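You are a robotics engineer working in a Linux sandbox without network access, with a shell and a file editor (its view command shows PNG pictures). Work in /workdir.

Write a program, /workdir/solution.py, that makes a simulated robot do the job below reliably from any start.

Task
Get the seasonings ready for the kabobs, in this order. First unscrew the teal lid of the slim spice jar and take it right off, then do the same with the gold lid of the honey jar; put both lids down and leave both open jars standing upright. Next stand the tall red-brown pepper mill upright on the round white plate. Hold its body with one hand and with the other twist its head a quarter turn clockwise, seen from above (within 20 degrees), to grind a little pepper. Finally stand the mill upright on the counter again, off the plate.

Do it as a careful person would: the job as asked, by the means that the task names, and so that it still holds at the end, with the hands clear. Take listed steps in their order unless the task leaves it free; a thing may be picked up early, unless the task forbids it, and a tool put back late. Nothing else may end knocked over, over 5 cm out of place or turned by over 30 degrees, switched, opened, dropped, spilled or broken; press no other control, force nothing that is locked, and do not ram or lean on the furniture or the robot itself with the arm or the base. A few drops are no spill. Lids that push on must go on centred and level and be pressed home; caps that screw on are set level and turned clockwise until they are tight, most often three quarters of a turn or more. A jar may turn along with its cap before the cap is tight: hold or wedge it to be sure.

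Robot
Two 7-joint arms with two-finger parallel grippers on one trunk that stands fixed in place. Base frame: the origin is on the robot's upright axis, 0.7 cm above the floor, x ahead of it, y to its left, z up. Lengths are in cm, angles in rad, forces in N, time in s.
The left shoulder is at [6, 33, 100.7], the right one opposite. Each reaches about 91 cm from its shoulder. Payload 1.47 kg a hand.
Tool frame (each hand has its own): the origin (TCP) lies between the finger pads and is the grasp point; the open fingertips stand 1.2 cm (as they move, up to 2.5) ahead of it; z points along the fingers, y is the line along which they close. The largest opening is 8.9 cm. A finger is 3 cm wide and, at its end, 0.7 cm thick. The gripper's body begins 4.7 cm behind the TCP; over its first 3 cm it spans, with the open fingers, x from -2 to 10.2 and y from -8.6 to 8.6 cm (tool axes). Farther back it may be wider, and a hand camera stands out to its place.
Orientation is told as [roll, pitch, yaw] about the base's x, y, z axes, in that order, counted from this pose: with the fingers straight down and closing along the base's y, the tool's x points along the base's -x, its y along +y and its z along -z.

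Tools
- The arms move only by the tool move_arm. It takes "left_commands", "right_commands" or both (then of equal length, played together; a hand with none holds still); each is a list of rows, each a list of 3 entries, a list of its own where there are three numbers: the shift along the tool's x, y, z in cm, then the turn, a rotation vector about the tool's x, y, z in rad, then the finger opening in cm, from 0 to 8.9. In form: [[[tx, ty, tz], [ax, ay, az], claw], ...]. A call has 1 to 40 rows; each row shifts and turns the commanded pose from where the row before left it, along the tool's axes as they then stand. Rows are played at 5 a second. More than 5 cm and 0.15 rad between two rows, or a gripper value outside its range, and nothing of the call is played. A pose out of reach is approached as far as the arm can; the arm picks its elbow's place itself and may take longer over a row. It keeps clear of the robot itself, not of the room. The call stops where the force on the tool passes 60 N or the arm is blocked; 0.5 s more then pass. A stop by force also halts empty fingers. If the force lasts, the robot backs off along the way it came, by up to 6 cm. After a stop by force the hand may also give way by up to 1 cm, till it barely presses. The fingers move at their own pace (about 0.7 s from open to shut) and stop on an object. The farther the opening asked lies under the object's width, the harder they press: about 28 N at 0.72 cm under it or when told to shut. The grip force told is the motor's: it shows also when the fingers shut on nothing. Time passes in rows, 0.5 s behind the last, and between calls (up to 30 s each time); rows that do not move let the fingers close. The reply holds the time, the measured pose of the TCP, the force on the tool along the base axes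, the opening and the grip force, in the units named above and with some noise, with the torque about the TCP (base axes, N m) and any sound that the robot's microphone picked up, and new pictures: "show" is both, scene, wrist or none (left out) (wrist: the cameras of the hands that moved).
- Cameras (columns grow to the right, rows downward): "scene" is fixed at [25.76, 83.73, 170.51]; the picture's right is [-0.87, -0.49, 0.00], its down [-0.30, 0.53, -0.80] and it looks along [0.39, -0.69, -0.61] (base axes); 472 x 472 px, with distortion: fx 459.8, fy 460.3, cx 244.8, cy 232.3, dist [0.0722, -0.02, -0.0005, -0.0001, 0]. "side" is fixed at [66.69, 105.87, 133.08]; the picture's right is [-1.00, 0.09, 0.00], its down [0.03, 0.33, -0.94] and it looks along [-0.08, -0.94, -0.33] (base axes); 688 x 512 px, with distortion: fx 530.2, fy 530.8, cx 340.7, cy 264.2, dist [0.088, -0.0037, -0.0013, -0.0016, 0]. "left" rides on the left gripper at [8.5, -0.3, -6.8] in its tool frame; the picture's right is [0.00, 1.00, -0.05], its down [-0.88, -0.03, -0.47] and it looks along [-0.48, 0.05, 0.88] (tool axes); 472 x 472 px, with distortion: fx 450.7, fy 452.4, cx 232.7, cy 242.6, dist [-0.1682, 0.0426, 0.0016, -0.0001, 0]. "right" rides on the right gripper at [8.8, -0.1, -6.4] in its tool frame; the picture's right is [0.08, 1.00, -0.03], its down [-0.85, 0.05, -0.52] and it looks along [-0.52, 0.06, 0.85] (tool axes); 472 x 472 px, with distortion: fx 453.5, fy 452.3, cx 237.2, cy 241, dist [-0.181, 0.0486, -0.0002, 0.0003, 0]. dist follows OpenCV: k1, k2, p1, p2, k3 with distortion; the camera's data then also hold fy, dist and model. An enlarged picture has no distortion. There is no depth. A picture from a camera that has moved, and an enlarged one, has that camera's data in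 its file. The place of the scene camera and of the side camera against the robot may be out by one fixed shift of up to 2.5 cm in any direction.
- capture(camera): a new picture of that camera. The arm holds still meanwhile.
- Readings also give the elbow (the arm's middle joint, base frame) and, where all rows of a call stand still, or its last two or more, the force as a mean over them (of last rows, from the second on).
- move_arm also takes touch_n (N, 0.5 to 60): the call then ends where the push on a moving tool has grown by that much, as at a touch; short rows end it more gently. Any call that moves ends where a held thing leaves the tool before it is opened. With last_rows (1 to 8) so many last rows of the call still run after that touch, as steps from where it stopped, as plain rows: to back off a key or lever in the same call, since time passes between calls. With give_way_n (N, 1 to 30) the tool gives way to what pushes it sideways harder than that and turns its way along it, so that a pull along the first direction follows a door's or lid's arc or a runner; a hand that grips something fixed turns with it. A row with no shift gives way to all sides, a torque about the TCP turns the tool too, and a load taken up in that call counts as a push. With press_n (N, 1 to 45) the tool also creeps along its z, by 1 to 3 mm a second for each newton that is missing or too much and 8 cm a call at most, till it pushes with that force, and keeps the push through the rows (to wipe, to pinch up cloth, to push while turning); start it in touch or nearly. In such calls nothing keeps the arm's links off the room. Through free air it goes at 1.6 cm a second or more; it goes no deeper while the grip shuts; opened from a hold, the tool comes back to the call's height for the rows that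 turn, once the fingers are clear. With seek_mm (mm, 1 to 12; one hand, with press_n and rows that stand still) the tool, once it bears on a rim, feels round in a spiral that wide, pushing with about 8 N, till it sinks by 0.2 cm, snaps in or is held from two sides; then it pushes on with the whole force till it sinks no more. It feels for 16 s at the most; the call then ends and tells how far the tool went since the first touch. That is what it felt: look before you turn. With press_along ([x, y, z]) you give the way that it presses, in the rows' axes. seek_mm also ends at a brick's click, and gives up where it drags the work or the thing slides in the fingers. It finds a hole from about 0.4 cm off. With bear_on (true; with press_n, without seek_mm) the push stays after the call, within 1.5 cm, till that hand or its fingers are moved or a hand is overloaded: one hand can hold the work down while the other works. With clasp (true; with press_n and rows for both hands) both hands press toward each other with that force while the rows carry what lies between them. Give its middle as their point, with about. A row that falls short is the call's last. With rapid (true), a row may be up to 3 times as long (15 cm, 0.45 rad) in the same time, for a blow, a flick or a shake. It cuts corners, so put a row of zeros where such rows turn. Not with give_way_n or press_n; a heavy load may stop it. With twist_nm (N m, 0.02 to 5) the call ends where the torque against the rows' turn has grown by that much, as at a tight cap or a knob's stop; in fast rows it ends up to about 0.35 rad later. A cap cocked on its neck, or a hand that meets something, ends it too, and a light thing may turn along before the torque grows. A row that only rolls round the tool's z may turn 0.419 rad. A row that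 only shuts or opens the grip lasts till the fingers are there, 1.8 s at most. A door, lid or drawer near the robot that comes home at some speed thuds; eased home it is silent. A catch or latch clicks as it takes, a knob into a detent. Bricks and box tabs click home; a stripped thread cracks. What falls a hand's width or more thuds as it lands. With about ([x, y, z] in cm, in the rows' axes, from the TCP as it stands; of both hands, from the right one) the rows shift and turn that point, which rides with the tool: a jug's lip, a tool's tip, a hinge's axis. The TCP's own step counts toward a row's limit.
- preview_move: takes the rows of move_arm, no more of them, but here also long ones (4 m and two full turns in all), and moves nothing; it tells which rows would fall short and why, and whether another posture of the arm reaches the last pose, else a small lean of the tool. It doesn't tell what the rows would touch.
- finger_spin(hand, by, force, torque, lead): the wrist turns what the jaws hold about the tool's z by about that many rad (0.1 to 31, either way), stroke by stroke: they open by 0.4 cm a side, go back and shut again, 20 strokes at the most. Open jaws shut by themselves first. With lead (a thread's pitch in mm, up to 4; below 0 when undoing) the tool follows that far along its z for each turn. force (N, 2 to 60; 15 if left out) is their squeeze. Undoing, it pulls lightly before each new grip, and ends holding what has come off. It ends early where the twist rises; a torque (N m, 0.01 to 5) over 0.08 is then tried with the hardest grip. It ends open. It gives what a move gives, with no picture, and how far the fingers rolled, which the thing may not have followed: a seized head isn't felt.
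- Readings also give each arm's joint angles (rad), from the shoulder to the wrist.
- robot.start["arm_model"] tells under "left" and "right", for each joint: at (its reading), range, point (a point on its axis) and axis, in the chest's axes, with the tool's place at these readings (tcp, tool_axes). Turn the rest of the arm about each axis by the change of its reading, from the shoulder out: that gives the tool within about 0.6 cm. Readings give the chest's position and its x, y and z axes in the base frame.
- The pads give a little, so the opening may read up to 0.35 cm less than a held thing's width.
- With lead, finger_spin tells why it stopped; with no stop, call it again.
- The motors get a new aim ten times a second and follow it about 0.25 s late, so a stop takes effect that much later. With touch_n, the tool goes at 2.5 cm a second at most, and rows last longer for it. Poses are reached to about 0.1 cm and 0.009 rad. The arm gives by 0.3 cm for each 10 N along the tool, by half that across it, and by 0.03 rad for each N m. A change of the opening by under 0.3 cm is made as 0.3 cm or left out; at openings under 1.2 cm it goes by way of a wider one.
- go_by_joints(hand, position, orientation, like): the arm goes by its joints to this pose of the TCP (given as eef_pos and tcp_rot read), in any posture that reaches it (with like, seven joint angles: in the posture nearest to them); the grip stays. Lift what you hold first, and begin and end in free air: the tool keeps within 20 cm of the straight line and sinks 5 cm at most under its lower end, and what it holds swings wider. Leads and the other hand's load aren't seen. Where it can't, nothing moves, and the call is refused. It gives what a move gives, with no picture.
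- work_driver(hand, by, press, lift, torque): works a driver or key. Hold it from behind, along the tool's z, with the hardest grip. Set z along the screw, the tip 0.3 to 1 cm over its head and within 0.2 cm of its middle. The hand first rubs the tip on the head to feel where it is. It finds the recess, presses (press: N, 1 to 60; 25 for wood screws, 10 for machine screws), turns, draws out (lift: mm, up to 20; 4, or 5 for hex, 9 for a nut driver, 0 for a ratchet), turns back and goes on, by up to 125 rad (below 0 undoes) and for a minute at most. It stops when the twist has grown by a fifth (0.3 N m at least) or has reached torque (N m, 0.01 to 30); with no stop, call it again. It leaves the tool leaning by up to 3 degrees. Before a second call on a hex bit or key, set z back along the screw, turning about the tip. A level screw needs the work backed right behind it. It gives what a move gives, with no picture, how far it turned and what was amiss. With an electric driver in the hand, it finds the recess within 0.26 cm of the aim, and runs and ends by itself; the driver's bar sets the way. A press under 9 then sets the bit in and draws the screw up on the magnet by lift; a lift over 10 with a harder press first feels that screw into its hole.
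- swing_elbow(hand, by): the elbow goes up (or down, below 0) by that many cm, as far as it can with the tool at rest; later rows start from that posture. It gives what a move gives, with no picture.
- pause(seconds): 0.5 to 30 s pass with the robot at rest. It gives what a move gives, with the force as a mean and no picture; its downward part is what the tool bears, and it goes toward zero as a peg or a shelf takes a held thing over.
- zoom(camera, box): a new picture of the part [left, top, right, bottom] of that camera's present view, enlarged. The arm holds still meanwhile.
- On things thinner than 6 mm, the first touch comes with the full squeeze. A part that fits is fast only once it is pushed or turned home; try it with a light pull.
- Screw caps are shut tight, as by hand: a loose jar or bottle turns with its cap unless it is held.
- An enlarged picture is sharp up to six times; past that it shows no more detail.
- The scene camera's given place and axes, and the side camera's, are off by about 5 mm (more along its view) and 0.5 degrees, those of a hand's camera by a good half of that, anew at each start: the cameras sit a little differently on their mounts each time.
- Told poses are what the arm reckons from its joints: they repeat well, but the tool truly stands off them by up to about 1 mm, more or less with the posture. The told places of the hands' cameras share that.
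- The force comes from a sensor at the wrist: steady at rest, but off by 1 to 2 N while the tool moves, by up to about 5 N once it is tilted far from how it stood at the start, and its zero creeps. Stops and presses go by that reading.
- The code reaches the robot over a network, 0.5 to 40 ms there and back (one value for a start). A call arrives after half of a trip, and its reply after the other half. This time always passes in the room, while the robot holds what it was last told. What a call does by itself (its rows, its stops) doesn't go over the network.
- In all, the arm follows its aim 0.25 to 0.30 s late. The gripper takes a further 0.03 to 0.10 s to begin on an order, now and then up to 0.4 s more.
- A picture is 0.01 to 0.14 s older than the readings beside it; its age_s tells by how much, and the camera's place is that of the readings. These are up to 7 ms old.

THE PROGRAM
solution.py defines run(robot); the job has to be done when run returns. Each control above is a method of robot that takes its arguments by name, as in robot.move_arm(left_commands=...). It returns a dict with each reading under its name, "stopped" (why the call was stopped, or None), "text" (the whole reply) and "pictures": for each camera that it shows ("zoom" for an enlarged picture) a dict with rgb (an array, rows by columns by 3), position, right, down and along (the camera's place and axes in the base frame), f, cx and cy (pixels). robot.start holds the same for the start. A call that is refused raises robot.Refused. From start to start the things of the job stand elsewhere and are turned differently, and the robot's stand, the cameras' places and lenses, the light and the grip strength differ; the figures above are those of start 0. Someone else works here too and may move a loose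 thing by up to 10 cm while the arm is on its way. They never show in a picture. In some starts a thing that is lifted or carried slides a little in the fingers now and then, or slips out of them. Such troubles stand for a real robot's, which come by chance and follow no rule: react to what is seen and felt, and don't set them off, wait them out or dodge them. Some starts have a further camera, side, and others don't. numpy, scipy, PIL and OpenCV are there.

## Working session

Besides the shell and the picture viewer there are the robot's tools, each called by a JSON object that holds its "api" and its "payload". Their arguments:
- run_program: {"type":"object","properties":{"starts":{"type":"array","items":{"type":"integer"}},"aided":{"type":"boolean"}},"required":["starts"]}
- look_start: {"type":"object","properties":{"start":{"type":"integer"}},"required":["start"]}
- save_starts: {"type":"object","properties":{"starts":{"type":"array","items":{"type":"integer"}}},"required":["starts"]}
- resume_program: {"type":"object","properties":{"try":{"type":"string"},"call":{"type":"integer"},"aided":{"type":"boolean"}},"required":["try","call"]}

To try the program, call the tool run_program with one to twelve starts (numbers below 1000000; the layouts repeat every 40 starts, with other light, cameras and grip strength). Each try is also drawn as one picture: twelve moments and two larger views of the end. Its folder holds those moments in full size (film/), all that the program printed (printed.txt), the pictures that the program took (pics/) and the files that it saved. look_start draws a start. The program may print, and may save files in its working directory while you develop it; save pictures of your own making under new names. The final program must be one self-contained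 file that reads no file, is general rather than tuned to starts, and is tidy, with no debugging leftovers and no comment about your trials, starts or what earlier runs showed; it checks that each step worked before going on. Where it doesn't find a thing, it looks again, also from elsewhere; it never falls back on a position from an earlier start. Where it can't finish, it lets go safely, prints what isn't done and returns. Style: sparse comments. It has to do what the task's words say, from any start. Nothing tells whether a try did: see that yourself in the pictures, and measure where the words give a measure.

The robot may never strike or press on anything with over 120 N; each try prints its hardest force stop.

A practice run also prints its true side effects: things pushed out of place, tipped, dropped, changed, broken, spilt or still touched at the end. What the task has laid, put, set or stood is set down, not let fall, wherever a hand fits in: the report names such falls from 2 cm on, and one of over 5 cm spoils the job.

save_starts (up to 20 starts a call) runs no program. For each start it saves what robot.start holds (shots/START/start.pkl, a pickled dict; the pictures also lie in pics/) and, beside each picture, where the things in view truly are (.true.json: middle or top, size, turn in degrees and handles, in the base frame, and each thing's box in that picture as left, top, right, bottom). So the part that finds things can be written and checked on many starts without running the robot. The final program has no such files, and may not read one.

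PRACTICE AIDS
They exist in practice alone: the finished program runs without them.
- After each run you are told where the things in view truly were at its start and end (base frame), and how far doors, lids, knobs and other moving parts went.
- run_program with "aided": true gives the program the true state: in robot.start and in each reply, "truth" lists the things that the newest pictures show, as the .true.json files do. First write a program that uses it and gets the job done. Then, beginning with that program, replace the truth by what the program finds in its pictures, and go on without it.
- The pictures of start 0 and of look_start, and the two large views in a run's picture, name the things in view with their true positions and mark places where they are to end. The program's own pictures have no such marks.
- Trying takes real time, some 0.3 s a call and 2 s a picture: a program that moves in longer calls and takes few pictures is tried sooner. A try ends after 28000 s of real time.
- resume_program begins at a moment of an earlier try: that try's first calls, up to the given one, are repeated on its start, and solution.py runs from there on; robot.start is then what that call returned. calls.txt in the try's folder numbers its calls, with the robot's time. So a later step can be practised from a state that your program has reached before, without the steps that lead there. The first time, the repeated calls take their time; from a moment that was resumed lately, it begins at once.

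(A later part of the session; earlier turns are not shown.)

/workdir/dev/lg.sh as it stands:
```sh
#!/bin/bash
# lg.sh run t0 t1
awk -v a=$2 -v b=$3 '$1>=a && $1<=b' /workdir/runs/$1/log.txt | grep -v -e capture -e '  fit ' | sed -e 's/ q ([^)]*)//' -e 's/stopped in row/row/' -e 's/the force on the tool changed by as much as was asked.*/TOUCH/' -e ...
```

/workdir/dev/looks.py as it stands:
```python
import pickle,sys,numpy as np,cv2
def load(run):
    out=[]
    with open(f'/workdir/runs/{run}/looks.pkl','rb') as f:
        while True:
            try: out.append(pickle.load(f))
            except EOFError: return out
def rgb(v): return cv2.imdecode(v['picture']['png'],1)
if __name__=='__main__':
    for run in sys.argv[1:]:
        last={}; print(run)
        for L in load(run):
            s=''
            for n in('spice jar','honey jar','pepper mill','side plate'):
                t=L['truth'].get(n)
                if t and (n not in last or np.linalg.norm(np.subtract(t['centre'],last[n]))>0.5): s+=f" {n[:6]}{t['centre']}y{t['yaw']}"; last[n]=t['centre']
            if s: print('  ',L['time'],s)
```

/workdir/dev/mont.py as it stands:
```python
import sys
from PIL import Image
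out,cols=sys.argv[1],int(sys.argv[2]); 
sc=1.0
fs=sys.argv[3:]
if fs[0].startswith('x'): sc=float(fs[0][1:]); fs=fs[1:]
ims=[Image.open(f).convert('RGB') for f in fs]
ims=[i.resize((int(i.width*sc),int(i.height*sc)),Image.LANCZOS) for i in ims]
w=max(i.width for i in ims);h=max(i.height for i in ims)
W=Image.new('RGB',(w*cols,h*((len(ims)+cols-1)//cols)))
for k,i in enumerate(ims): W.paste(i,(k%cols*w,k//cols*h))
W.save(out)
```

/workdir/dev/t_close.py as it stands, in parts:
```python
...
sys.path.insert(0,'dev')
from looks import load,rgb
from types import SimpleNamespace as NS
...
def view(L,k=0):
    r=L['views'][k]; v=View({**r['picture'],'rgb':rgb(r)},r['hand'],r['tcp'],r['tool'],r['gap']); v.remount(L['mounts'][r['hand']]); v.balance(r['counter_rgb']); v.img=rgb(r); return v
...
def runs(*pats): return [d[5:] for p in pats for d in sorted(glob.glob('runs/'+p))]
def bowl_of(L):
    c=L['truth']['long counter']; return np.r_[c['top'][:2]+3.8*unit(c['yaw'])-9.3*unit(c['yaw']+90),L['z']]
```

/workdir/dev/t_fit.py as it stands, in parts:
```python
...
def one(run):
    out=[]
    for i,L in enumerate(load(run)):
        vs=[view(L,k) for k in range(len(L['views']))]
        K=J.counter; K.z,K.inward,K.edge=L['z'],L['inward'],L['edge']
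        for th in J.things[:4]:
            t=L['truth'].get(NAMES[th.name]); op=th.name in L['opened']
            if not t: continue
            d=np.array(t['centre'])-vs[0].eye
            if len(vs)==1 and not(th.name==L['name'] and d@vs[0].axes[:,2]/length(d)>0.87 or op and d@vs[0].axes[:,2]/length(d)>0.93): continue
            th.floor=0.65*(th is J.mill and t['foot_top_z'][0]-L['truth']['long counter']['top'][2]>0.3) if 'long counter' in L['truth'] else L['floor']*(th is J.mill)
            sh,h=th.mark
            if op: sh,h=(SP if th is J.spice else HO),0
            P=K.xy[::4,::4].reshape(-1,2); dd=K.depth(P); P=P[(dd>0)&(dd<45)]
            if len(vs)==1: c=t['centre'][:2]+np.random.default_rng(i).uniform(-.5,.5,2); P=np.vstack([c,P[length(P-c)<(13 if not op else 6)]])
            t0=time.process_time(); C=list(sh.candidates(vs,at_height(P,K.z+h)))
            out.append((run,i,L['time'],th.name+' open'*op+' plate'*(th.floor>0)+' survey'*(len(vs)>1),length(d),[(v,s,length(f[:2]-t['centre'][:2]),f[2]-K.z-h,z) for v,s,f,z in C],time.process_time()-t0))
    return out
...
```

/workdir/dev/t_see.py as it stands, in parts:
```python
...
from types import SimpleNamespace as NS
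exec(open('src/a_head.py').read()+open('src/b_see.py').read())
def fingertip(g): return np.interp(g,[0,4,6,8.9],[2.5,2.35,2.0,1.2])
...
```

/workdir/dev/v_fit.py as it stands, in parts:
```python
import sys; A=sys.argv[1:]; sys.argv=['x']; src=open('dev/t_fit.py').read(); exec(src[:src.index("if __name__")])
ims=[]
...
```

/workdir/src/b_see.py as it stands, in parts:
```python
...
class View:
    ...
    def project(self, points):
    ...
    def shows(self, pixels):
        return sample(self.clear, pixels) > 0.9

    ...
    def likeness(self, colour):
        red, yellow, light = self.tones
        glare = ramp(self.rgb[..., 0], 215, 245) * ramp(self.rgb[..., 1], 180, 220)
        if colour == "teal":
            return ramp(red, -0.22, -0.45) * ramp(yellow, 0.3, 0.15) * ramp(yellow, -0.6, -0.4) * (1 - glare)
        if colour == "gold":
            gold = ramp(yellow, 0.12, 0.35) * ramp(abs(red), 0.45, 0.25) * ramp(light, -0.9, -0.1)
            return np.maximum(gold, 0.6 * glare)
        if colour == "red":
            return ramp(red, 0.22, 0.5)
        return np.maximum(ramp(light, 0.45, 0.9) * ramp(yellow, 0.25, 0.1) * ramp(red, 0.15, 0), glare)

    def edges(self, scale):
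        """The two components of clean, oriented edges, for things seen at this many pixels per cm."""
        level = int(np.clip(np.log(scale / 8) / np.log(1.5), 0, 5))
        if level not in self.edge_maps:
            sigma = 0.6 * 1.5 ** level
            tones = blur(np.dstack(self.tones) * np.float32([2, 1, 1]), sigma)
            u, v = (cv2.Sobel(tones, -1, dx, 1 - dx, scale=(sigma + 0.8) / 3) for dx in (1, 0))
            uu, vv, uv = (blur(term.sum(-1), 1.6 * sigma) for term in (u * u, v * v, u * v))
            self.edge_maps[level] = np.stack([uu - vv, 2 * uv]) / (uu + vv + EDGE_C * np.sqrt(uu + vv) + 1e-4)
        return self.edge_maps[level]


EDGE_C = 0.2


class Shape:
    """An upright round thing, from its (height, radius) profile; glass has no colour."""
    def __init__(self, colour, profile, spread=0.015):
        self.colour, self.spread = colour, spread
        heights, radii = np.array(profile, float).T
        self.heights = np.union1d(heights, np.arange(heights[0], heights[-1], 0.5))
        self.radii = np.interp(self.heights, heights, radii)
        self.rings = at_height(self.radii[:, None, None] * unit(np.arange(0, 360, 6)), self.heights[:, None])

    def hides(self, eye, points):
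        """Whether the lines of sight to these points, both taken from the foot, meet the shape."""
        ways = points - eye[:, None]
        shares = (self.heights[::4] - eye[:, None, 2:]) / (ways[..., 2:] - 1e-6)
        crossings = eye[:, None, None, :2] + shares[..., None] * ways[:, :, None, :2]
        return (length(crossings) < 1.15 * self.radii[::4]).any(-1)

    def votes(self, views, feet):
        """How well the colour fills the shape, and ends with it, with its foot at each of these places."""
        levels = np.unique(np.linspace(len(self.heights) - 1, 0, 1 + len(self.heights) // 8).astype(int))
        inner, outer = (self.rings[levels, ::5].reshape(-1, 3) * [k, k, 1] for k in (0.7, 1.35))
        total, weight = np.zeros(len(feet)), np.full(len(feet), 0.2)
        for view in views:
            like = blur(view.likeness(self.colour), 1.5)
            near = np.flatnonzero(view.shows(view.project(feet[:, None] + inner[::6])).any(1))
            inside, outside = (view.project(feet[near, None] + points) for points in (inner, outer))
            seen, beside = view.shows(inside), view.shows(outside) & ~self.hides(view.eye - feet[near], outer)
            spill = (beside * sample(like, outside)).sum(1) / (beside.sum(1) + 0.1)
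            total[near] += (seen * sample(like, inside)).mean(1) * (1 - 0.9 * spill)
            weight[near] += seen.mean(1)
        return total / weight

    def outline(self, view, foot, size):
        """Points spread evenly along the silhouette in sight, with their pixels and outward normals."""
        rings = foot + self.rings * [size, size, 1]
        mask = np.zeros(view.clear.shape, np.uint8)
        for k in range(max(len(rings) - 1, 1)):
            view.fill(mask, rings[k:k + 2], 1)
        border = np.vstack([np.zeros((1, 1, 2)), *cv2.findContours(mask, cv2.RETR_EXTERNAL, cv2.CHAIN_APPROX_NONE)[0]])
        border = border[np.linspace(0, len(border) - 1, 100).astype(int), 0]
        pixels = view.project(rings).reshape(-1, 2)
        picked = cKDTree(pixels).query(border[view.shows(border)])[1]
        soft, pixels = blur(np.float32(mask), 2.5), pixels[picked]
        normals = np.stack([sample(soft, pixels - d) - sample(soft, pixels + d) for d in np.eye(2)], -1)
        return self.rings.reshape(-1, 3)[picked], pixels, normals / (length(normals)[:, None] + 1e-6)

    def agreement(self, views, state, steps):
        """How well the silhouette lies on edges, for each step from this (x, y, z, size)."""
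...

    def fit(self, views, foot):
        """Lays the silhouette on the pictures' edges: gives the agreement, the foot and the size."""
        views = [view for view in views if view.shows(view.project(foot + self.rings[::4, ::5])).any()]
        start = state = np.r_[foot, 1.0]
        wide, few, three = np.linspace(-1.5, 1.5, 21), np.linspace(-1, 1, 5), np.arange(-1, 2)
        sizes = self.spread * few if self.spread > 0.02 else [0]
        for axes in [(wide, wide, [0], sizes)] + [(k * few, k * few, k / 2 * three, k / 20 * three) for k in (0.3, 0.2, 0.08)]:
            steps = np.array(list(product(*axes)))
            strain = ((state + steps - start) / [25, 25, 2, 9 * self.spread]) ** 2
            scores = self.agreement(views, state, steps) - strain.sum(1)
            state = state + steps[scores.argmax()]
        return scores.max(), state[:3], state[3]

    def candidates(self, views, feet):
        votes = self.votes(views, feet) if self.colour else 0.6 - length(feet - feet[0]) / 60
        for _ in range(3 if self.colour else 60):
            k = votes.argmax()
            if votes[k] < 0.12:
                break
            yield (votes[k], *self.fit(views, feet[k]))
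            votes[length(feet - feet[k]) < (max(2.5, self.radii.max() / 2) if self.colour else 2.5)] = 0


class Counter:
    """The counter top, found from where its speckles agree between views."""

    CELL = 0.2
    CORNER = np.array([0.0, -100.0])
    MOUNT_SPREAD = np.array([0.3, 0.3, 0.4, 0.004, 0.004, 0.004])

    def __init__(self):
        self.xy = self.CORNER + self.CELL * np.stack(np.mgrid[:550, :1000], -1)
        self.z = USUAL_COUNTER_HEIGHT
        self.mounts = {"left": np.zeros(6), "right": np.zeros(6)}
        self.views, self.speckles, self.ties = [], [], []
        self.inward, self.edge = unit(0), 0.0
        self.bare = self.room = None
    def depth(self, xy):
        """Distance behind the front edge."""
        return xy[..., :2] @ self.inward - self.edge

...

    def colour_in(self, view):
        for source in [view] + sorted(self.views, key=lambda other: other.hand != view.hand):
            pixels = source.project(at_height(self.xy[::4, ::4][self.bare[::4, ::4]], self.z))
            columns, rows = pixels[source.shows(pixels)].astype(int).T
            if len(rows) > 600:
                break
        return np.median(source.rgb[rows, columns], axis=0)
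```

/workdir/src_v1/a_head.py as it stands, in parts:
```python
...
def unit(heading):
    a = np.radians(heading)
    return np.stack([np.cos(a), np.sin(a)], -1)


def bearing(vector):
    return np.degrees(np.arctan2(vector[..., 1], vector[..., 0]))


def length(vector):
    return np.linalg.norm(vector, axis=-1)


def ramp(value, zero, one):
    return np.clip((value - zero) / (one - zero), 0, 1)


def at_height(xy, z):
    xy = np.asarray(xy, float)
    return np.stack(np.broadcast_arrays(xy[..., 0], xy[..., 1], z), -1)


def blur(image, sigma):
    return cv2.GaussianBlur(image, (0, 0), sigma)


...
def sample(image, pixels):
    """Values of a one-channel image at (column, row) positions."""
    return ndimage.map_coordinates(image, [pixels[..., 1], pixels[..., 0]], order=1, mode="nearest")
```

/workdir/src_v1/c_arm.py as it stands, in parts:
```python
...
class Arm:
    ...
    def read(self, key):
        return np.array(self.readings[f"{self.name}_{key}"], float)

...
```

View /workdir/pics/a.png

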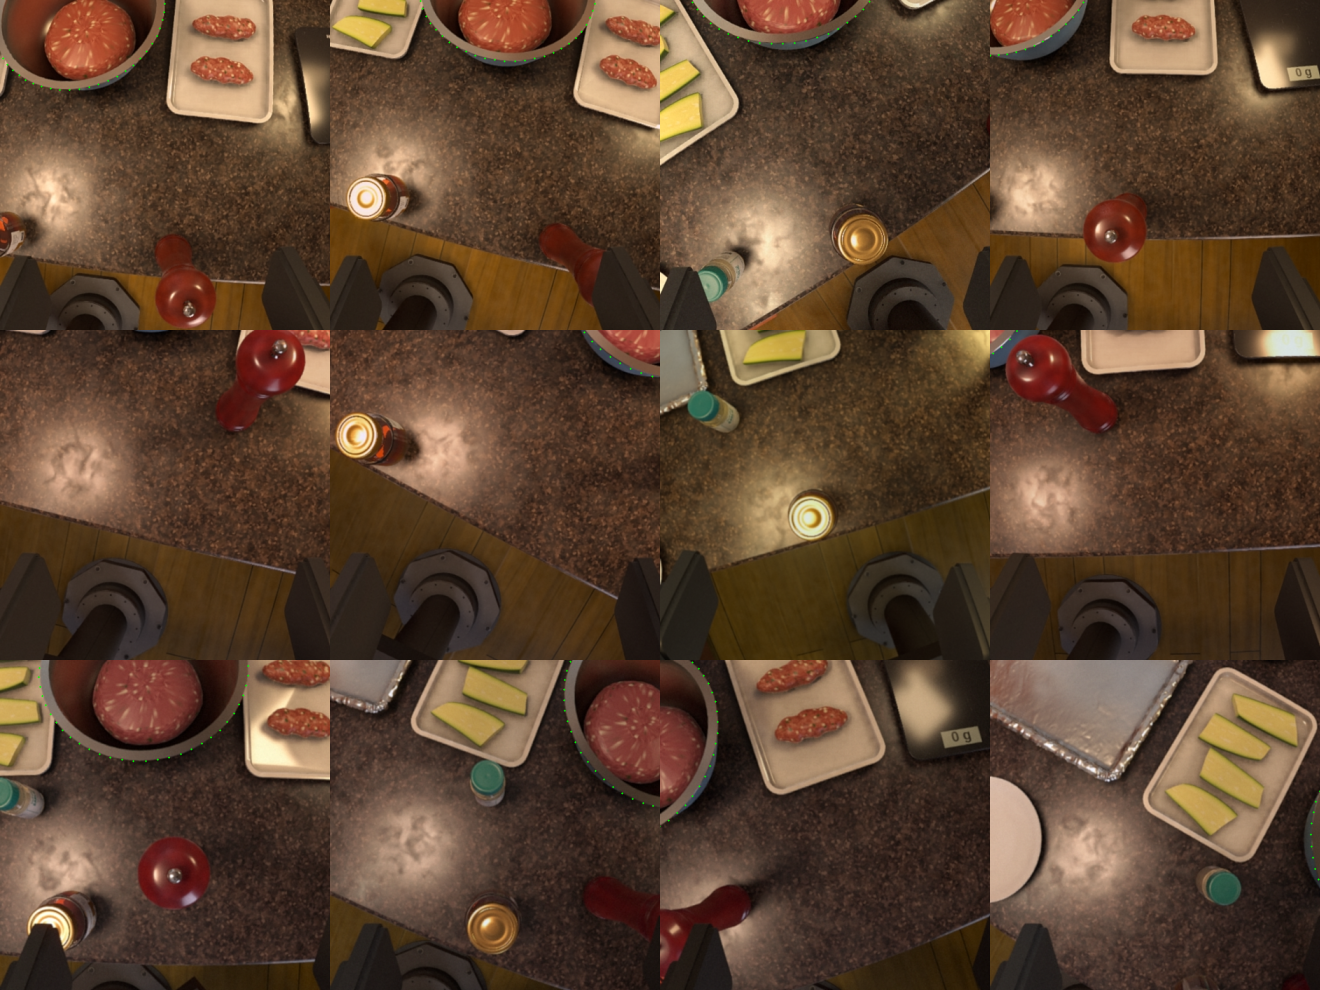

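```bash
cd /workdir && export OMP_NUM_THREADS=1 OPENBLAS_NUM_THREADS=1 && python - <<'E'
p='src/b_see.py'; s=open(p).read()
s=s.replace("(uu + vv + EDGE_C * np.sqrt(uu + vv) + 1e-4)","(uu + vv + 0.2 * np.sqrt(uu + vv) + 1e-4)").replace("EDGE_C = 0.2\n\n\n","")
s=s.replace("""        glare = ramp(self.rgb[..., 0], 215, 245) * ramp(self.rgb[..., 1], 180, 220)
""","""        glare = ramp(self.rgb[..., 0], 205, 235) * ramp(self.rgb[..., 1], 170, 210)
""").replace("return np.maximum(gold, 0.6 * glare)","return np.maximum(gold, 0.8 * glare)")
s=s.replace("""        self.rings = at_height(self.radii[:, None, None] * unit(np.arange(0, 360, 6)), self.heights[:, None])
""","""        self.rings = at_height(self.radii[:, None, None] * unit(np.arange(0, 360, 6)), self.heights[:, None])
        self.fringe = min(0.32, 1.3 / radii.max())
""")
s=s.replace("(length(crossings) < 1.15 * self.radii[::4])","(length(crossings) < (1 + self.fringe / 2) * self.radii[::4])")
s=s.replace("""        inner, outer = (self.rings[levels, ::5].reshape(-1, 3) * [k, k, 1] for k in (0.7, 1.35))
""","""        surface = self.rings[levels, ::5].reshape(-1, 3)
        inner, outer = (surface * [k, k, 1] for k in (1 - self.fringe, 1 + self.fringe))
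""")
a=s.index("    def fit(self"); b=s.index("class Counter")
s=s[:a]+'''    def fit(self, views, foot):
        """Lays the silhouette on the pictures' edges: gives the agreement, the foot and the size."""
        views = [view for view in views if view.shows(view.project(foot + self.rings[::4, ::5])).any()]
        start = state = np.r_[foot, 1.0]
        wide, few, three = np.linspace(-1.5, 1.5, 21), np.linspace(-1, 1, 5), np.arange(-1, 2)
        coarse = (wide, wide, [0], self.spread * few if self.spread > 0.02 else [0])
        for axes in [coarse] + [(k * few, k * few, k / 2 * three, k / 20 * three) for k in (0.3, 0.3, 0.2, 0.08)]:
            steps = np.array(list(product(*axes)))
            strain = ((state + steps - start) / [12, 12, 2, 9 * self.spread]) ** 2
            scores = self.agreement(views, state, steps) - strain.sum(1)
            state = state + steps[scores.argmax()]
        return scores.max(), state[:3], state[3]

    def candidates(self, views, feet, expected):
        if expected is not None:
            yield self.fit(views, expected)
        votes = self.votes(views, feet) if self.colour else np.zeros(1)
        for _ in range(8):
            if votes.max() < 0.15:
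                break
            foot = feet[votes.argmax()]
            yield self.fit(views, foot)
            votes[length(feet - foot) < 2.5] = 0

    def find(self, views, feet, expected):
        """The foot and the size of the best match, with a little favour for the expected place."""
        best, found = 0.42 if self.colour else 0.25, None
        for score, foot, size in self.candidates(views, feet, expected):
            if expected is not None:
                score += 0.1 * ramp(length(foot - expected), 1.5, 0.5)
            if score > best and (not self.colour or self.votes(views, foot[None])[0] > 0.15):
                best, found = score, (foot, size)
        return found


'''+s[b:]
open(p,'w').write(s)
p='dev/t_fit.py'; s=open(p).read()
s=s.replace("""            t0=time.process_time(); C=list(sh.candidates(vs,at_height(P,K.z+h)))
""","""            t0=time.process_time(); C=[(sh.votes(vs,f[None])[0] if sh.colour else 0,s,f,z) for s,f,z in sh.candidates(vs,at_height(P,K.z+h),at_height(P[0],K.z+h) if len(vs)==1 else None)]
""")
open(p,'w').write(s)
E
time python dev/t_fit.py '009_*' 2>&1 | tail -60
cat > /tmp/a.py <<'E'
exec(open('dev/t_close.py').read())
np.set_printoptions(precision=2,suppress=True,linewidth=200)
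K=Counter()
for run in runs('009_*'):
    L=load(run)[0]; vs=[view(L,k) for k in range(len(L['views']))]; K.z,K.inward,K.edge=L['z'],L['inward'],L['edge']
    P=K.xy[::4,::4].reshape(-1,2); dd=K.depth(P); P=at_height(P[(dd>0)&(dd<50)],K.z); b=bowl_of(L)
    M=Shape('red',[(4,6.5)],0.08); R=Shape(None,[(11.4,12.6)],0.03)
    print(run,'mince',M.fit(vs,b)[0].round(2),M.fit(vs,b)[1]-b,M.fit(vs,b)[2].round(2),M.votes(vs,b[None]),'rim',R.fit(vs,b)[0].round(2),R.fit(vs,b)[1]-b,[(float(round(s,2)),float(round(length(f-b),1))) for s,f,z in M.candidates(vs,P,None)][:5])
E
python /tmp/a.py
```

```text
    ! 009_start2 10 164.1 d12 [ 0.66  0.62  0.45 -0.34  0.99] [ 0.55  0.25  1.57 -0.26  0.99]
    ! 009_start2 12 224.7 d29 [ 0.32  0.58  0.47 -0.05  0.99] [ 0.11  0.25  5.49 -0.04  0.99]
    ! 009_start2 13 226.7 d17 [ 0.54  0.6   0.48 -0.01  1.  ] [ 0.42  0.28  2.15 -0.4   0.99]
    ! 009_start2 14 229.4 d12 [ 0.67  0.7   0.42 -0.19  0.99] [ 0.36  0.22  1.69 -0.06  1.  ]
honey jar 42 votes [0.32 0.59 0.8 ] score [0.47 0.55 0.64] err [0.13 0.37 0.48] dz -0.15 size 0.991 FALSE votes [0.78] score [0.34 0.47] cpu 0.3
honey jar open 7 votes [0. 0. 0.] score [0.42 0.45 0.53] err [0.12 0.17 0.18] dz -0.04 size 1.000 FALSE votes [0.] score [0. 0.] cpu 0.0
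honey jar survey 8 votes [0.49 0.54 0.78] score [0.51 0.55 0.65] err [0.18 0.27 0.29] dz -0.04 size 0.989 FALSE votes [0.53] score [0.36 0.45] cpu 0.8
pepper mill 20 votes [0.57 0.7  0.76] score [0.62 0.64 0.72] err [0.11 0.19 0.34] dz -0.04 size 1.000 FALSE votes [0.78] score [0.34 0.49] cpu 0.5
    ! 009_start2 21 311.9 d14 [0.62 0.68 0.45 0.04 1.  ] [ 0.56  0.5   3.1  -0.04  1.  ]
    ! 009_start4 21 301.7 d15 [ 0.58  0.7   0.41 -0.04  1.  ] [ 0.59  0.58  1.47 -0.01  1.01]
    ! 009_start5 14 245.8 d14 [0.55 0.69 0.19 0.06 1.  ] [ 0.51  0.64  1.32 -0.04  1.  ]
    ! 009_start6 17 284.0 d15 [0.63 0.68 0.4  0.   1.  ] [ 0.64  0.63  1.47 -0.1   1.  ]
pepper mill plate 39 votes [0.4  0.45 0.57] score [0.53 0.57 0.65] err [0.12 0.34 0.45] dz -0.06 size 1.000 FALSE votes [0.68] score [0.52 0.64] cpu 0.5
pepper mill survey 8 votes [0.73 0.78 0.83] score [0.75 0.76 0.77] err [0.1  0.26 0.26] dz 0.00 size 1.000 FALSE votes [0.83] score [0.34 0.37] cpu 3.4
plate 49 votes [0.2  0.61 0.69] score [0.62 0.66 0.73] err [0.07 0.13 0.16] dz 0.00 size 1.021 FALSE votes [0.8] score [0.17 0.25] cpu 0.5
plate survey 8 votes [0.67 0.72 0.78] score [0.7  0.71 0.74] err [0.11 0.16 0.22] dz 0.04 size 1.019 FALSE votes [0.82] score [0.37 0.38] cpu 1.8
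spice jar 40 votes [0.67 0.76 0.83] score [0.57 0.78 0.84] err [0.13 0.21 0.27] dz -0.11 size 0.996 FALSE votes [0.5] score [0.22 0.3 ] cpu 0.3
spice jar open 16 votes [0. 0. 0.] score [0.34 0.39 0.55] err [0.11 0.25 0.37] dz 0.04 size 1.004 FALSE votes [0.] score [0. 0.] cpu 0.0
spice jar survey 8 votes [0.81 0.82 0.89] score [0.77 0.79 0.81] err [0.12 0.18 0.21] dz -0.05 size 0.996 FALSE votes [0.4] score [0.26 0.38] cpu 0.8
009_start1 mince 0.37 [-0.65 -0.56  0.  ] 1.12 [0.33] rim 0.73 [ 0.05 -0.11 -0.06] [(0.18, 4.6), (0.36, 0.9), (0.17, 103.1), (0.23, 101.8), (0.34, 0.9)]
009_start2 mince 0.3 [-1.44  0.41  0.  ] 1.04 [0.31] rim 0.75 [ 0.02 -0.04 -0.06] [(0.3, 1.5), (0.26, 3.7), (0.18, 68.5), (0.09, 66.0), (0.26, 2.0)]
009_start25 mince 0.38 [-1.5   0.79  0.05] 0.99 [0.1] rim 0.77 [-0.15  0.08 -0.04] [(0.33, 86.7), (0.32, 3.3), (0.41, 1.8), (0.15, 44.8), (0.13, 45.3)]
009_start3 mince 0.5 [-1.5   0.19  0.04] 0.95 [0.24] rim 0.76 [-0.01 -0.21  0.06] [(0.51, 1.5), (0.11, 91.2), (0.14, 102.8), (0.08, 96.9), (0.09, 108.2)]
009_start4 mince 0.32 [-0.86 -0.39  0.04] 1.12 [0.28] rim 0.77 [ 0.15 -0.21  0.  ] [(0.28, 102.5), (0.1, 101.6), (0.16, 105.9), (0.16, 38.2), (0.04, 100.6)]
009_start5 mince 0.39 [-1.01 -0.45  0.  ] 1.11 [0.15] rim 0.75 [-0.06 -0.15  0.  ] [(0.26, 24.3), (0.16, 37.0), (0.32, 26.8), (0.33, 3.4), (0.16, 4.5)]
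009_start6 mince 0.35 [-1.35 -1.11  0.04] 1.06 [0.26] rim 0.75 [ 0.26 -0.04 -0.04] [(0.13, 104.6), (0.11, 4.5), (0.35, 1.8), (0.28, 2.5), (0.11, 6.4)]
009_start9 mince 0.25 [-1.24  1.22  0.04] 1.03 [0.28] rim 0.72 [ 0.02 -0.06 -0.1 ] [(0.12, 5.6), (0.34, 23.7), (0.25, 2.6), (0.07, 86.6), (0.21, 3.4)]
real	1m10.992s
user	2m12.312s
sys	0m3.291s
```

```bash
cd /workdir && export OMP_NUM_THREADS=1 OPENBLAS_NUM_THREADS=1 && python - <<'E'
p='src/b_see.py'; s=open(p).read()
s=s.replace('''    def outline(self, view, foot, size):''','''    def rim_votes(self, views, feet):
        """How well the top ring follows edges, with the foot at each of these places."""
        total, weight = np.zeros(len(feet)), np.full(len(feet), 0.3)
        for view in views:
            pixels = view.project(feet[:, None] + self.rings[-1, ::2])
            slope = unit(2 * bearing(np.roll(pixels, 1, 1) - np.roll(pixels, -1, 1)))
            edges = np.stack([sample(blur(part, 3), pixels) for part in view.edges(12)], -1)
            seen = view.shows(pixels)
            total -= 2 * (seen * (edges * slope).sum(-1)).mean(1)
            weight += seen.mean(1)
        return total / weight

    def outline(self, view, foot, size):''')
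s=s.replace("votes = self.votes(views, feet) if self.colour else np.zeros(1)","votes = self.votes(views, feet) if self.colour else self.rim_votes(views, feet)")
open(p,'w').write(s)
E
sed -i 's/(13 if not op else 6)/13/' dev/t_fit.py
sed -i 's/            if not t: continue/            if not t or (os.environ.get("OPEN") and not op): continue/; 1s/^/import os\n/' dev/t_fit.py
OPEN=1 python dev/t_fit.py '009_*' 2>&1 | tail -60
cat > /tmp/a.py <<'E'
exec(open('dev/t_close.py').read())
np.set_printoptions(precision=2,suppress=True,linewidth=200)
K=Counter()
for run in runs('009_*'):
    L=load(run)[0]; vs=[view(L,k) for k in range(len(L['views']))]; K.z,K.inward,K.edge=L['z'],L['inward'],L['edge']
    P=K.xy[::4,::4].reshape(-1,2); dd=K.depth(P); P=at_height(P[(dd>0)&(dd<50)],K.z); b=bowl_of(L)
    R=Shape(None,[(11.4,12.6)],0.03); t=time.time()
    print(run,R.rim_votes(vs,b[None]),[(float(round(s,2)),float(round(length(f-b),1)),float(R.rim_votes(vs,f[None])[0].round(2))) for s,f,z in R.candidates(vs,P,None)][:4],round(time.time()-t))
E
python /tmp/a.py
```

```text
honey jar open 7 votes [0. 0. 0.] score [0.42 0.45 0.54] err [0.11 0.21 0.24] dz -0.04 size 1.000 FALSE votes [0.] score [0.29 0.3 ] cpu 0.2
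    ! 009_start25 11 170.8 d27 [0.   0.35 0.37 0.09 1.  ] [ 0.    0.25 12.46 -0.04  1.  ]
    ! 009_start25 12 174.1 d20 [0.   0.34 0.2  0.09 1.01] [ 0.    0.28  2.76 -0.09  1.  ]
    ! 009_start5 6 136.6 d32 [0.   0.56 0.1  0.06 1.01] [ 0.    0.57 12.05  0.04  1.  ]
    ! 009_start6 6 135.8 d31 [0.   0.64 0.04 0.04 1.01] [ 0.    0.72 11.57  0.    1.  ]
    ! 009_start6 20 344.8 d43 [0.   0.49 0.06 0.06 1.01] [ 0.    0.5   6.31 -0.04  0.99]
spice jar open 16 votes [0. 0. 0.] score [0.34 0.39 0.55] err [0.1  0.29 0.37] dz 0.03 size 1.005 FALSE votes [0.] score [0.54 0.72] cpu 0.2
009_start1 [1.03] [(0.72, 0.1, 1.04), (0.71, 0.1, 1.04), (0.71, 0.1, 1.05), (0.3, 2.8, 0.52)] 2
009_start2 [1.01] [(0.75, 0.1, 1.01), (0.61, 1.4, 0.95), (0.63, 1.2, 0.89), (0.28, 23.2, 0.37)] 2
009_start25 [0.88] [(0.78, 0.1, 0.92), (0.44, 2.5, 0.5), (0.56, 1.1, 0.6), (0.23, 25.8, 0.33)] 2
009_start3 [0.55] [(0.76, 0.2, 0.53), (0.37, 27.1, 0.5), (0.37, 23.5, 0.5), (0.41, 23.2, 0.47)] 2
009_start4 [0.95] [(0.77, 0.3, 0.99), (0.69, 0.6, 0.88), (0.65, 1.3, 0.97), (0.29, 23.7, 0.43)] 2
009_start5 [0.98] [(0.75, 0.2, 0.99), (0.61, 1.2, 0.86), (0.59, 1.3, 0.91), (0.64, 1.2, 0.88)] 2
009_start6 [0.81] [(0.76, 0.3, 0.94), (0.68, 0.8, 0.77), (0.58, 1.5, 0.89), (0.71, 0.2, 0.93)] 2
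009_start9 [1.] [(0.71, 0.1, 0.99), (0.73, 0.1, 0.99), (0.69, 0.1, 1.0), (0.32, 42.2, 0.33)] 1
```

```bash
cd /workdir && ls runs/010_start4/pics runs/011_start4/pics | grep png | tr '\n' ' '; dev/lg.sh 009_start6 283 312 200; dev/lg.sh 009_start2 255 277 200
```

```text
173_left.png 174_side.png 176_side.png 177_left.png 180_side.png 182_side.png 184_side.png 186_side.png 188_side.png 190_side.png 191_side.png 192_left.png 195_side.png 199_side.png 200_left.png 202_side.png 203_left.png 208_side.png 209_left.png 214_side.png 215_left.png 217_side.png 218_left.png 223_side.png 224_left.png 176_side.png 177_scene.png 178_left.png  284.0 #152 r 7  (54.68 15.45 100.28 44.57 14.03) gap 8.21 F (0.0 0.0 0.2) T (-0.02 0.05 0.00)  
 284.0    locate pepper mill True (60.07 20.76) ERR (0.37 0.26) z 90.86
 285.6 #154 r 5  (59.76 20.45 98.55 45.19 14.03) gap 8.21 F (0.0 0.0 0.6) T (-0.06 0.08 0.00)  
 287.4 #155 r 1  (59.74 20.49 98.56 45.08 14.03) gap 4.56 F (0.4 0.2 0.4) T (0.02 0.04 0.01)  
 290.8 #156 l 10  (60.21 20.91 121.07 -12.62 74.99) gap 7.60 F (-0.4 0.6 -0.7) T (-0.08 -0.07 0.00)  
 293.9 #157 l 9  (60.06 20.64 113.23 32.01 90.29) gap 7.60 F (-0.3 0.3 -0.5) T (-0.04 -0.03 0.01)  
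 295.7 #158 l 1  (60.06 20.64 113.25 32.41 90.29) gap 5.64 F (-0.4 0.4 -0.2) T (-0.03 0.00 0.03)  
 299.5 #159 l 16  (59.95 20.50 113.29 -57.50 90.29) gap 5.64 F (-1.1 -4.0 0.9) T (-0.33 0.29 0.12)  
 301.5 #160 l 1  (59.95 20.49 113.29 -57.50 90.29) gap 7.60 F (0.1 0.3 -0.2) T (-0.04 0.01 0.01)  
 303.9 #161 l 9  (59.93 20.67 121.19 -12.85 74.82) gap 7.60 F (-0.3 0.5 -0.6) T (-0.08 -0.06 -0.01)  
 306.4 #162 l 10  (43.23 54.43 126.88 30.03 51.78) gap 8.88 F (-0.3 0.5 -0.8) T (-0.03 -0.10 -0.05)  
 307.6 #163 r 1  (59.73 20.47 98.56 45.12 13.68) gap 8.21 F (0.2 0.1 0.2) T (-0.01 0.04 0.02)  
 307.6 ## plan carry c16 pepper mill left h11.5 p14 -15 (60.1 20.8) (73.0 -1.6) cpu 0
 311.0 #164 r 11  (49.52 10.26 125.53 44.69 14.08) gap 8.21 F (0.5 -0.2 0.2) T (-0.01 0.04 0.06)  
 255.2 #142 l 1  (55.22 -37.79 96.52 -39.70 11.79) gap 8.88 F (0.0 -0.1 -0.3) T (-0.05 -0.02 0.02)  
 255.2 ## plan slide c21 plate left h3.3 p60 0 (64.6 32.2) (65.3 26.0) cpu 0
 258.3 #143 l 11  (43.93 -28.32 126.92 -40.03 12.13) gap 8.88 F (-0.4 0.0 -0.5) T (-0.07 -0.05 0.02)  
 262.4 #144 l 18  (60.06 32.23 128.03 -0.78 58.89) gap 8.88 F (-0.2 -0.1 -0.3) T (0.00 -0.04 0.01)  
 262.4    locate plate True (64.64 32.32) ERR (0.04 0.02) z 91.30
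 264.6 #146 l 8  (64.59 32.25 103.56 -3.67 59.86) gap 4.99 F (0.1 0.1 -0.4) T (-0.02 0.01 0.00)  
 264.6    locate plate True (64.62 32.30) ERR (0.02 -0.00) z 91.30
 266.2 #148 l 4  (64.61 32.40 96.12 -3.59 60.32) gap 4.99 F (-0.1 0.3 -0.2) T (-0.04 -0.02 -0.02)  
 268.5 #149 l 13 touch3 (64.73 32.40 94.57 -3.64 60.32) gap 4.99 F (0.2 0.2 0.2) T (-0.04 -0.02 0.01) row 9 (left hand): TOUCH
 271.8 #150 l 11 press15 (65.65 25.96 93.95 -3.09 59.51) gap 5.29 F (-1.5 5.5 14.7) T (0.40 0.04 0.07)  
 272.7 #151 l 2  (65.38 25.48 95.74 -3.76 59.98) gap 4.97 F (-0.1 0.1 0.0) T (0.00 0.00 0.00)  
 274.7 #152 l 7  (65.40 25.54 120.69 -3.64 59.98) gap 4.97 F (0.2 0.3 -0.1) T (-0.05 0.02 -0.03)  
 276.2 #153 l 5  (60.84 26.42 128.23 -6.60 59.17) gap 8.88 F (-0.2 0.1 -0.2) T (-0.02 -0.02 0.01)  
 276.2    locate plate True (67.18 18.42) ERR (0.08 -0.08) z 91.30
 276.2 ## plan carry c33 pepper mill left h16.3 p25 0 (63.8 -24.6) (67.2 18.4) cpu 1
```

```bash
cd /workdir && dev/lg.sh 009_start6 318 346 200; cd runs/010_start4/pics && python ../../../dev/mont.py /workdir/pics/a.png 4 x0.6 173_left.png 177_left.png 192_left.png 200_left.png 203_left.png 209_left.png 224_left.png ../../011_start4/pics/178_left.png
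```

```text
 319.1 #166 l 17  (46.89 27.69 114.08 -27.62 14.02) gap 7.48 F (-0.9 -0.2 -2.4) T (-0.15 -0.33 0.11)  
 319.1    locate pepper mill True (60.47 20.02) ERR (0.77 -0.48) z 90.86
 319.1 ## TRUTH USED pepper mill True (60.5 20.0) (59.7 20.5 101.3)
 321.2 #168 l 7  (53.55 23.81 104.75 -28.18 13.80) gap 7.48 F (-0.8 -0.5 -2.4) T (-0.16 -0.32 0.15)  
 321.2    locate pepper mill True (60.05 20.19) ERR (0.35 -0.31) z 90.86
 322.9 #170 l 5  (59.81 20.37 103.03 -28.14 14.20) gap 7.48 F (-0.2 -0.1 -2.9) T (-0.21 -0.38 0.03)  
 324.6 #171 l 1  (59.76 20.33 103.03 -28.18 14.19) gap 4.04 F (-0.8 -0.4 -2.4) T (-0.21 -0.38 0.11)  
 325.8 #172 l 3  (59.75 20.36 105.60 -28.69 13.91) gap 4.04 F (-0.8 -0.3 -5.2) T (-0.17 -0.34 0.10)  
 328.8 #173 l 12  (72.77 -1.54 105.11 -42.05 12.71) gap 4.20 F (-1.4 0.0 12.4) T (-0.28 -0.15 0.20)  
 330.0 #174 l 40 touch3 (72.89 -1.55 105.10 -42.27 12.99) gap 4.20 F (-1.1 -0.3 -2.5) T (-0.31 -0.25 0.13) row 3 (left hand): TOUCH
 331.1 #175 l 1  (72.87 -1.41 105.13 -42.11 13.97) gap 7.25 F (-0.8 -0.4 -2.3) T (-0.22 -0.28 0.13)  
 333.5 #176 l 9  (62.14 8.25 125.91 -42.37 13.22) gap 7.25 F (-0.7 -0.2 -2.1) T (-0.21 -0.25 0.11)  
 336.7 #177 l 13  (43.11 54.49 126.82 30.34 51.78) gap 8.88 F (-0.1 0.3 -0.8) T (0.01 -0.07 -0.02)  
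 341.0 #178 l go_b 0  (43.25 54.46 126.84 30.01 51.90) gap 8.88 F (-0.4 0.4 -0.9) T (-0.01 -0.10 -0.04)  
 344.8 #179 r 16  (63.18 -6.69 127.29 24.98 48.29) gap 8.88 F (0.3 -0.1 0.4) T (0.01 0.08 0.02)  
 344.8    locate pepper mill False (72.89 -1.55)  z 90.86
 344.8 ## TRUTH USED pepper mill False  (72.7 -1.3 101.3)
 344.8 ## plan slide c22 plate left h3.3 p60 0 (59.4 20.6) (53.2 56.1) cpu 0
```

View /workdir/pics/a.png

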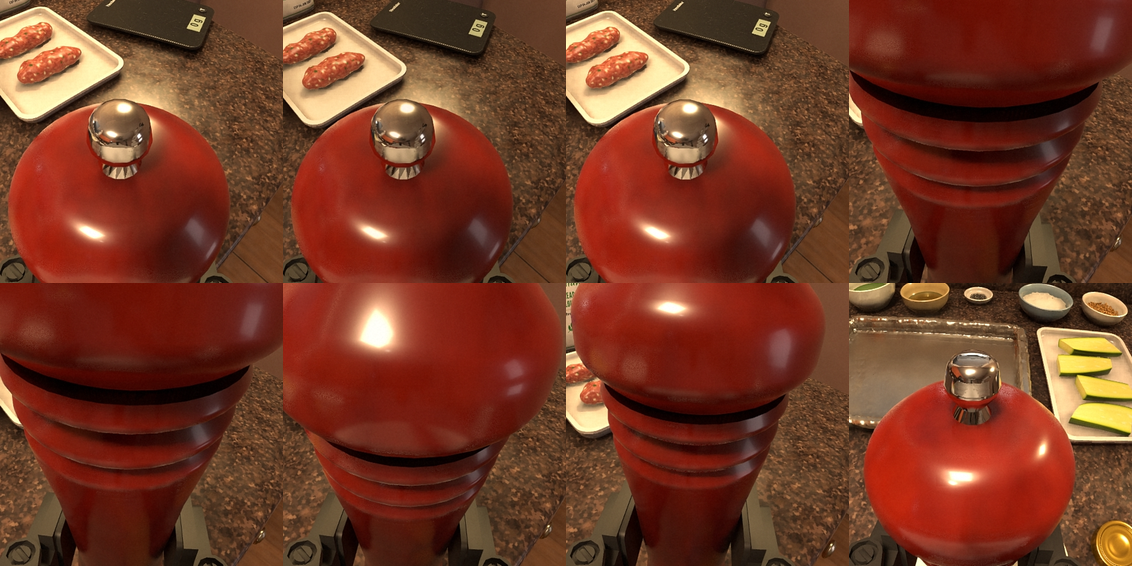

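```bash
cd /workdir && tail -32 runs/010_start4/solution.py; cat runs/010_start4/printed.txt | tail -30 | cut -c1-170
```

```text
    t0 = _time.process_time()
    p = _next(self)
    if p is not None and p.details:
        d = p.details
        _say('plan', p.step, 'c%.0f' % p.cost, d[0].name, d[1].name, 'h%.1f p%d' % (d[2].height, d[2].pitch), d[3], _f(d[0].xy), _f(np.reshape(d[4], (-1, 2))[-1]) if len(d) > 4 else '', 'cpu %.0f' % (_time.process_time() - t0))
    return p
Job.next_plan = _logged_next

def run(robot):
    robot.start.setdefault("arm_model", {"left": {"point": [[6, 33, 0]], "axis": [[0, 0, 1]]}})
    rd = dict(robot.start)
    robot.start["pictures"] = robot.capture(camera="left")["pictures"]
    a = Arm(robot, rd, "left"); a.opening = 0
    def look(tag, hand=False):
        r = robot.capture(camera="side")
        t = [t for t in r["truth"] if t["name"] == "pepper mill"]
        print(tag, _f(a.pose), a.read("finger_gap"), _f(a.read("wrist_force")), t and (t[0]["centre"], t[0]["tilt"], t[0]["foot_top_z"]))
        if hand: robot.capture(camera="left")
    look("gripped")
    a.move(a.pose + change(z=1.3), speed=5); look("lifted", True)
    p = a.pose
    for k in range(3):
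        a.move(p + change(8, 4, 0, 6), speed=14.5); look("out")
        a.move(p, speed=14.5); look("back")
    look("end", True)
    a.lower(3); a.jaws(7.5); look("down")
    xy = p[:2] + 0.3 * unit(p[3])
    for h, pitch, short in ((11.2, 14, 0.3), (11.2, 8, 0.6)):
        g = make_pose(xy - short * unit(p[3]), 91.2 + h, p[3], pitch)
        a.move(way_in(a.pose)[1], way_in(g)[1], g, speed=9); a.jaws(0); look("gripped", True)
        a.move(g + change(z=3), speed=5); look("lifted", True)
        a.lower(4); a.jaws(5.5); a.move(g + change(z=1.5), speed=5); a.jaws(0); look("higher", True); a.jaws(7.5)
gripped (55.8 -27.2 107.5 -50.5 25.2) 4.39 (-1.0 -0.4 -0.2) ([56.0, -27.6, 101.0], 0, [91.2, 110.9])
lifted (55.7 -27.2 108.7 -50.5 25.3) 4.39 (-0.7 -0.2 -2.5) ([55.9, -27.6, 102.3], 0, [92.5, 112.2])
out (63.7 -23.2 108.8 -44.5 25.0) 4.39 (-0.4 -0.2 -2.7) ([64.1, -23.5, 102.4], 0, [92.5, 112.2])
back (55.7 -27.2 108.7 -50.3 25.6) 4.39 (-0.4 -0.1 -2.7) ([55.9, -27.6, 102.3], 1, [92.4, 112.2])
out (63.8 -23.1 108.8 -44.5 25.1) 4.39 (-0.2 0.2 -2.9) ([64.1, -23.4, 102.3], 0, [92.5, 112.2])
back (55.6 -27.3 108.8 -50.6 25.4) 4.39 (-0.5 0.0 -2.5) ([55.8, -27.7, 102.3], 0, [92.5, 112.2])
out (63.7 -23.3 108.6 -44.6 25.1) 4.39 (-0.3 -0.2 -2.8) ([64.0, -23.7, 102.2], 0, [92.3, 112.1])
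back (55.6 -27.2 108.9 -50.2 25.6) 4.39 (-0.4 -0.2 -2.8) ([55.8, -27.5, 102.4], 0, [92.6, 112.3])
end (55.6 -27.2 108.9 -50.2 25.6) 4.39 (-0.4 -0.2 -2.8) ([55.9, -27.5, 102.4], 0, [92.6, 112.3])
down (55.6 -27.2 107.5 -50.2 25.6) 7.51 (-0.4 0.0 -0.6) ([55.8, -27.5, 101.0], 0, [91.2, 110.9])
gripped (55.7 -27.2 102.4 -50.9 14.0) 4.01 (-0.4 -0.2 -0.6) ([55.9, -27.5, 101.0], 0, [91.2, 110.9])
lifted (55.7 -27.2 105.3 -50.3 14.0) 4.01 (-0.6 -0.1 -3.3) ([55.9, -27.4, 103.9], 0, [94.1, 113.8])
higher (55.6 -27.2 103.8 -50.7 14.0) 4.11 (-0.7 -0.2 -0.6) ([55.9, -27.6, 101.0], 0, [91.2, 110.9])
gripped (55.5 -27.0 102.5 -50.3 8.0) 4.05 (-1.1 -0.1 1.5) ([55.9, -27.6, 101.0], 0, [91.2, 110.9])
lifted (55.5 -27.0 105.4 -50.3 8.1) 4.05 (-0.4 0.0 -3.1) ([55.9, -27.5, 103.9], 0, [94.1, 113.8])
higher (55.5 -27.0 103.9 -50.6 8.1) 4.11 (-0.7 0.1 -0.5) ([55.9, -27.6, 101.0], 0, [91.2, 110.9])
```

```bash
cd /workdir && export OMP_NUM_THREADS=1 OPENBLAS_NUM_THREADS=1 && python - <<'E'
p='src/b_see.py'; s=open(p).read()
a=s.index("    def candidates(self"); b=s.index("class Counter")
s=s[:a]+'''    def candidates(self, views, feet, expected):
        if expected is not None:
            yield self.fit(views, expected)
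        if len(feet):
            votes = self.votes(views, feet) if self.colour else self.rim_votes(views, feet)
            for _ in range(8):
                if votes.max() > 0.15:
                    foot = feet[votes.argmax()]
                    votes[length(feet - foot) < 2.5] = 0
                    yield self.fit(views, foot)

    def find(self, views, feet, expected):
        """The foot and the size of the best match; the expected place needs less proof."""
        best, found = 0, None
        for score, foot, size in self.candidates(views, feet, expected):
            near = 0 if expected is None else ramp(length(foot - expected), 1.6, 0.8)
            merit = score + near * (0.1 if self.colour else 0.4)
            coloured = not self.colour or self.votes(views, foot[None])[0] > 0.15
            if coloured and score > 0.45 - 0.15 * near and merit > best:
                best, found = merit, (foot, size)
            if near == 1 and best > 0.7:
                break
        return found


'''+s[b:]
a=s.index("    def colour_in(self")
s=s[:a]+'''    def colour(self, hand):
        """The bare top's colour, as this hand's camera tells it."""
        points, colours = at_height(self.xy[::4, ::4][self.bare[::4, ::4]], self.z), []
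        for view in self.views:
            if view.hand == hand:
                pixels = view.project(points)
                columns, rows = pixels[view.shows(pixels)].astype(int).T
                colours.append(view.rgb[rows, columns])
        return np.median(np.vstack(colours), axis=0)

'''
open(p,'w').write(s)
p='dev/t_close.py'; s=open(p).read()
s=s.replace("from looks import load,rgb","""from looks import load as _load,rgb
def load(run):
    Ls=_load(run)
    C={h:np.median([v['counter_rgb'] for v in Ls[0]['views'] if v['hand']==h],0) for h in('left','right')}
    for L in Ls:
        for v in L['views']: v['counter_rgb']=C[v['hand']]
    return Ls""")
open(p,'w').write(s)
E
time python dev/t_fit.py '009_*' 2>&1 | grep -v '!' ; python - <<'E'
import pickle,numpy as np
P=np.array([[pickle.load(open(f'/workdir/shots/{s}/start.pkl','rb'))[h+'_eef_pos'] for h in('left','right')] for s in range(40)]); print(P.min(0),P.max(0))
E
```

```text
honey jar 42 votes [0.34 0.59 0.8 ] score [0.45 0.55 0.65] err [0.14 0.36 0.54] dz -0.15 size 0.992 FALSE votes [0.75] score [0.36 0.49] cpu 0.3
honey jar open 7 votes [0. 0. 0.] score [0.42 0.45 0.54] err [0.11 0.21 0.24] dz -0.04 size 1.000 FALSE votes [0.] score [0.29 0.3 ] cpu 0.2
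honey jar survey 8 votes [0.48 0.54 0.78] score [0.5  0.55 0.65] err [0.18 0.27 0.29] dz -0.05 size 0.989 FALSE votes [0.61] score [0.36 0.45] cpu 0.8
pepper mill 20 votes [0.57 0.71 0.77] score [0.63 0.65 0.72] err [0.11 0.16 0.34] dz -0.04 size 1.000 FALSE votes [0.77] score [0.34 0.49] cpu 0.5
pepper mill plate 39 votes [0.43 0.48 0.61] score [0.54 0.58 0.66] err [0.11 0.32 0.45] dz -0.06 size 1.000 FALSE votes [0.68] score [0.52 0.63] cpu 0.5
pepper mill survey 8 votes [0.72 0.78 0.83] score [0.75 0.76 0.77] err [0.1  0.26 0.26] dz 0.00 size 1.000 FALSE votes [0.83] score [0.36 0.37] cpu 3.4
plate 49 votes [0.53 0.62 0.71] score [0.62 0.66 0.74] err [0.08 0.12 0.21] dz 0.00 size 1.021 FALSE votes [0.8] score [0.2  0.38] cpu 0.5
plate survey 8 votes [0.7  0.75 0.78] score [0.7  0.72 0.74] err [0.12 0.17 0.23] dz 0.04 size 1.020 FALSE votes [0.87] score [0.37 0.38] cpu 1.7
spice jar 40 votes [0.7  0.79 0.83] score [0.57 0.78 0.84] err [0.13 0.21 0.28] dz -0.11 size 0.996 FALSE votes [0.5] score [0.24 0.3 ] cpu 0.3
spice jar open 16 votes [0. 0. 0.] score [0.34 0.39 0.55] err [0.1  0.29 0.37] dz 0.03 size 1.005 FALSE votes [0.] score [0.54 0.72] cpu 0.3
spice jar survey 8 votes [0.82 0.82 0.9 ] score [0.78 0.79 0.81] err [0.12 0.18 0.21] dz -0.05 size 0.996 FALSE votes [0.37] score [0.26 0.38] cpu 0.8
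[[ 22.67  -5.63 122.76]
 [ 18.27 -49.69 122.8 ]] [[ 38.77  57.18 133.02]
 [ 38.17  -3.36 132.81]]
real	1m12.834s
user	2m16.498s
sys	0m2.735s
```

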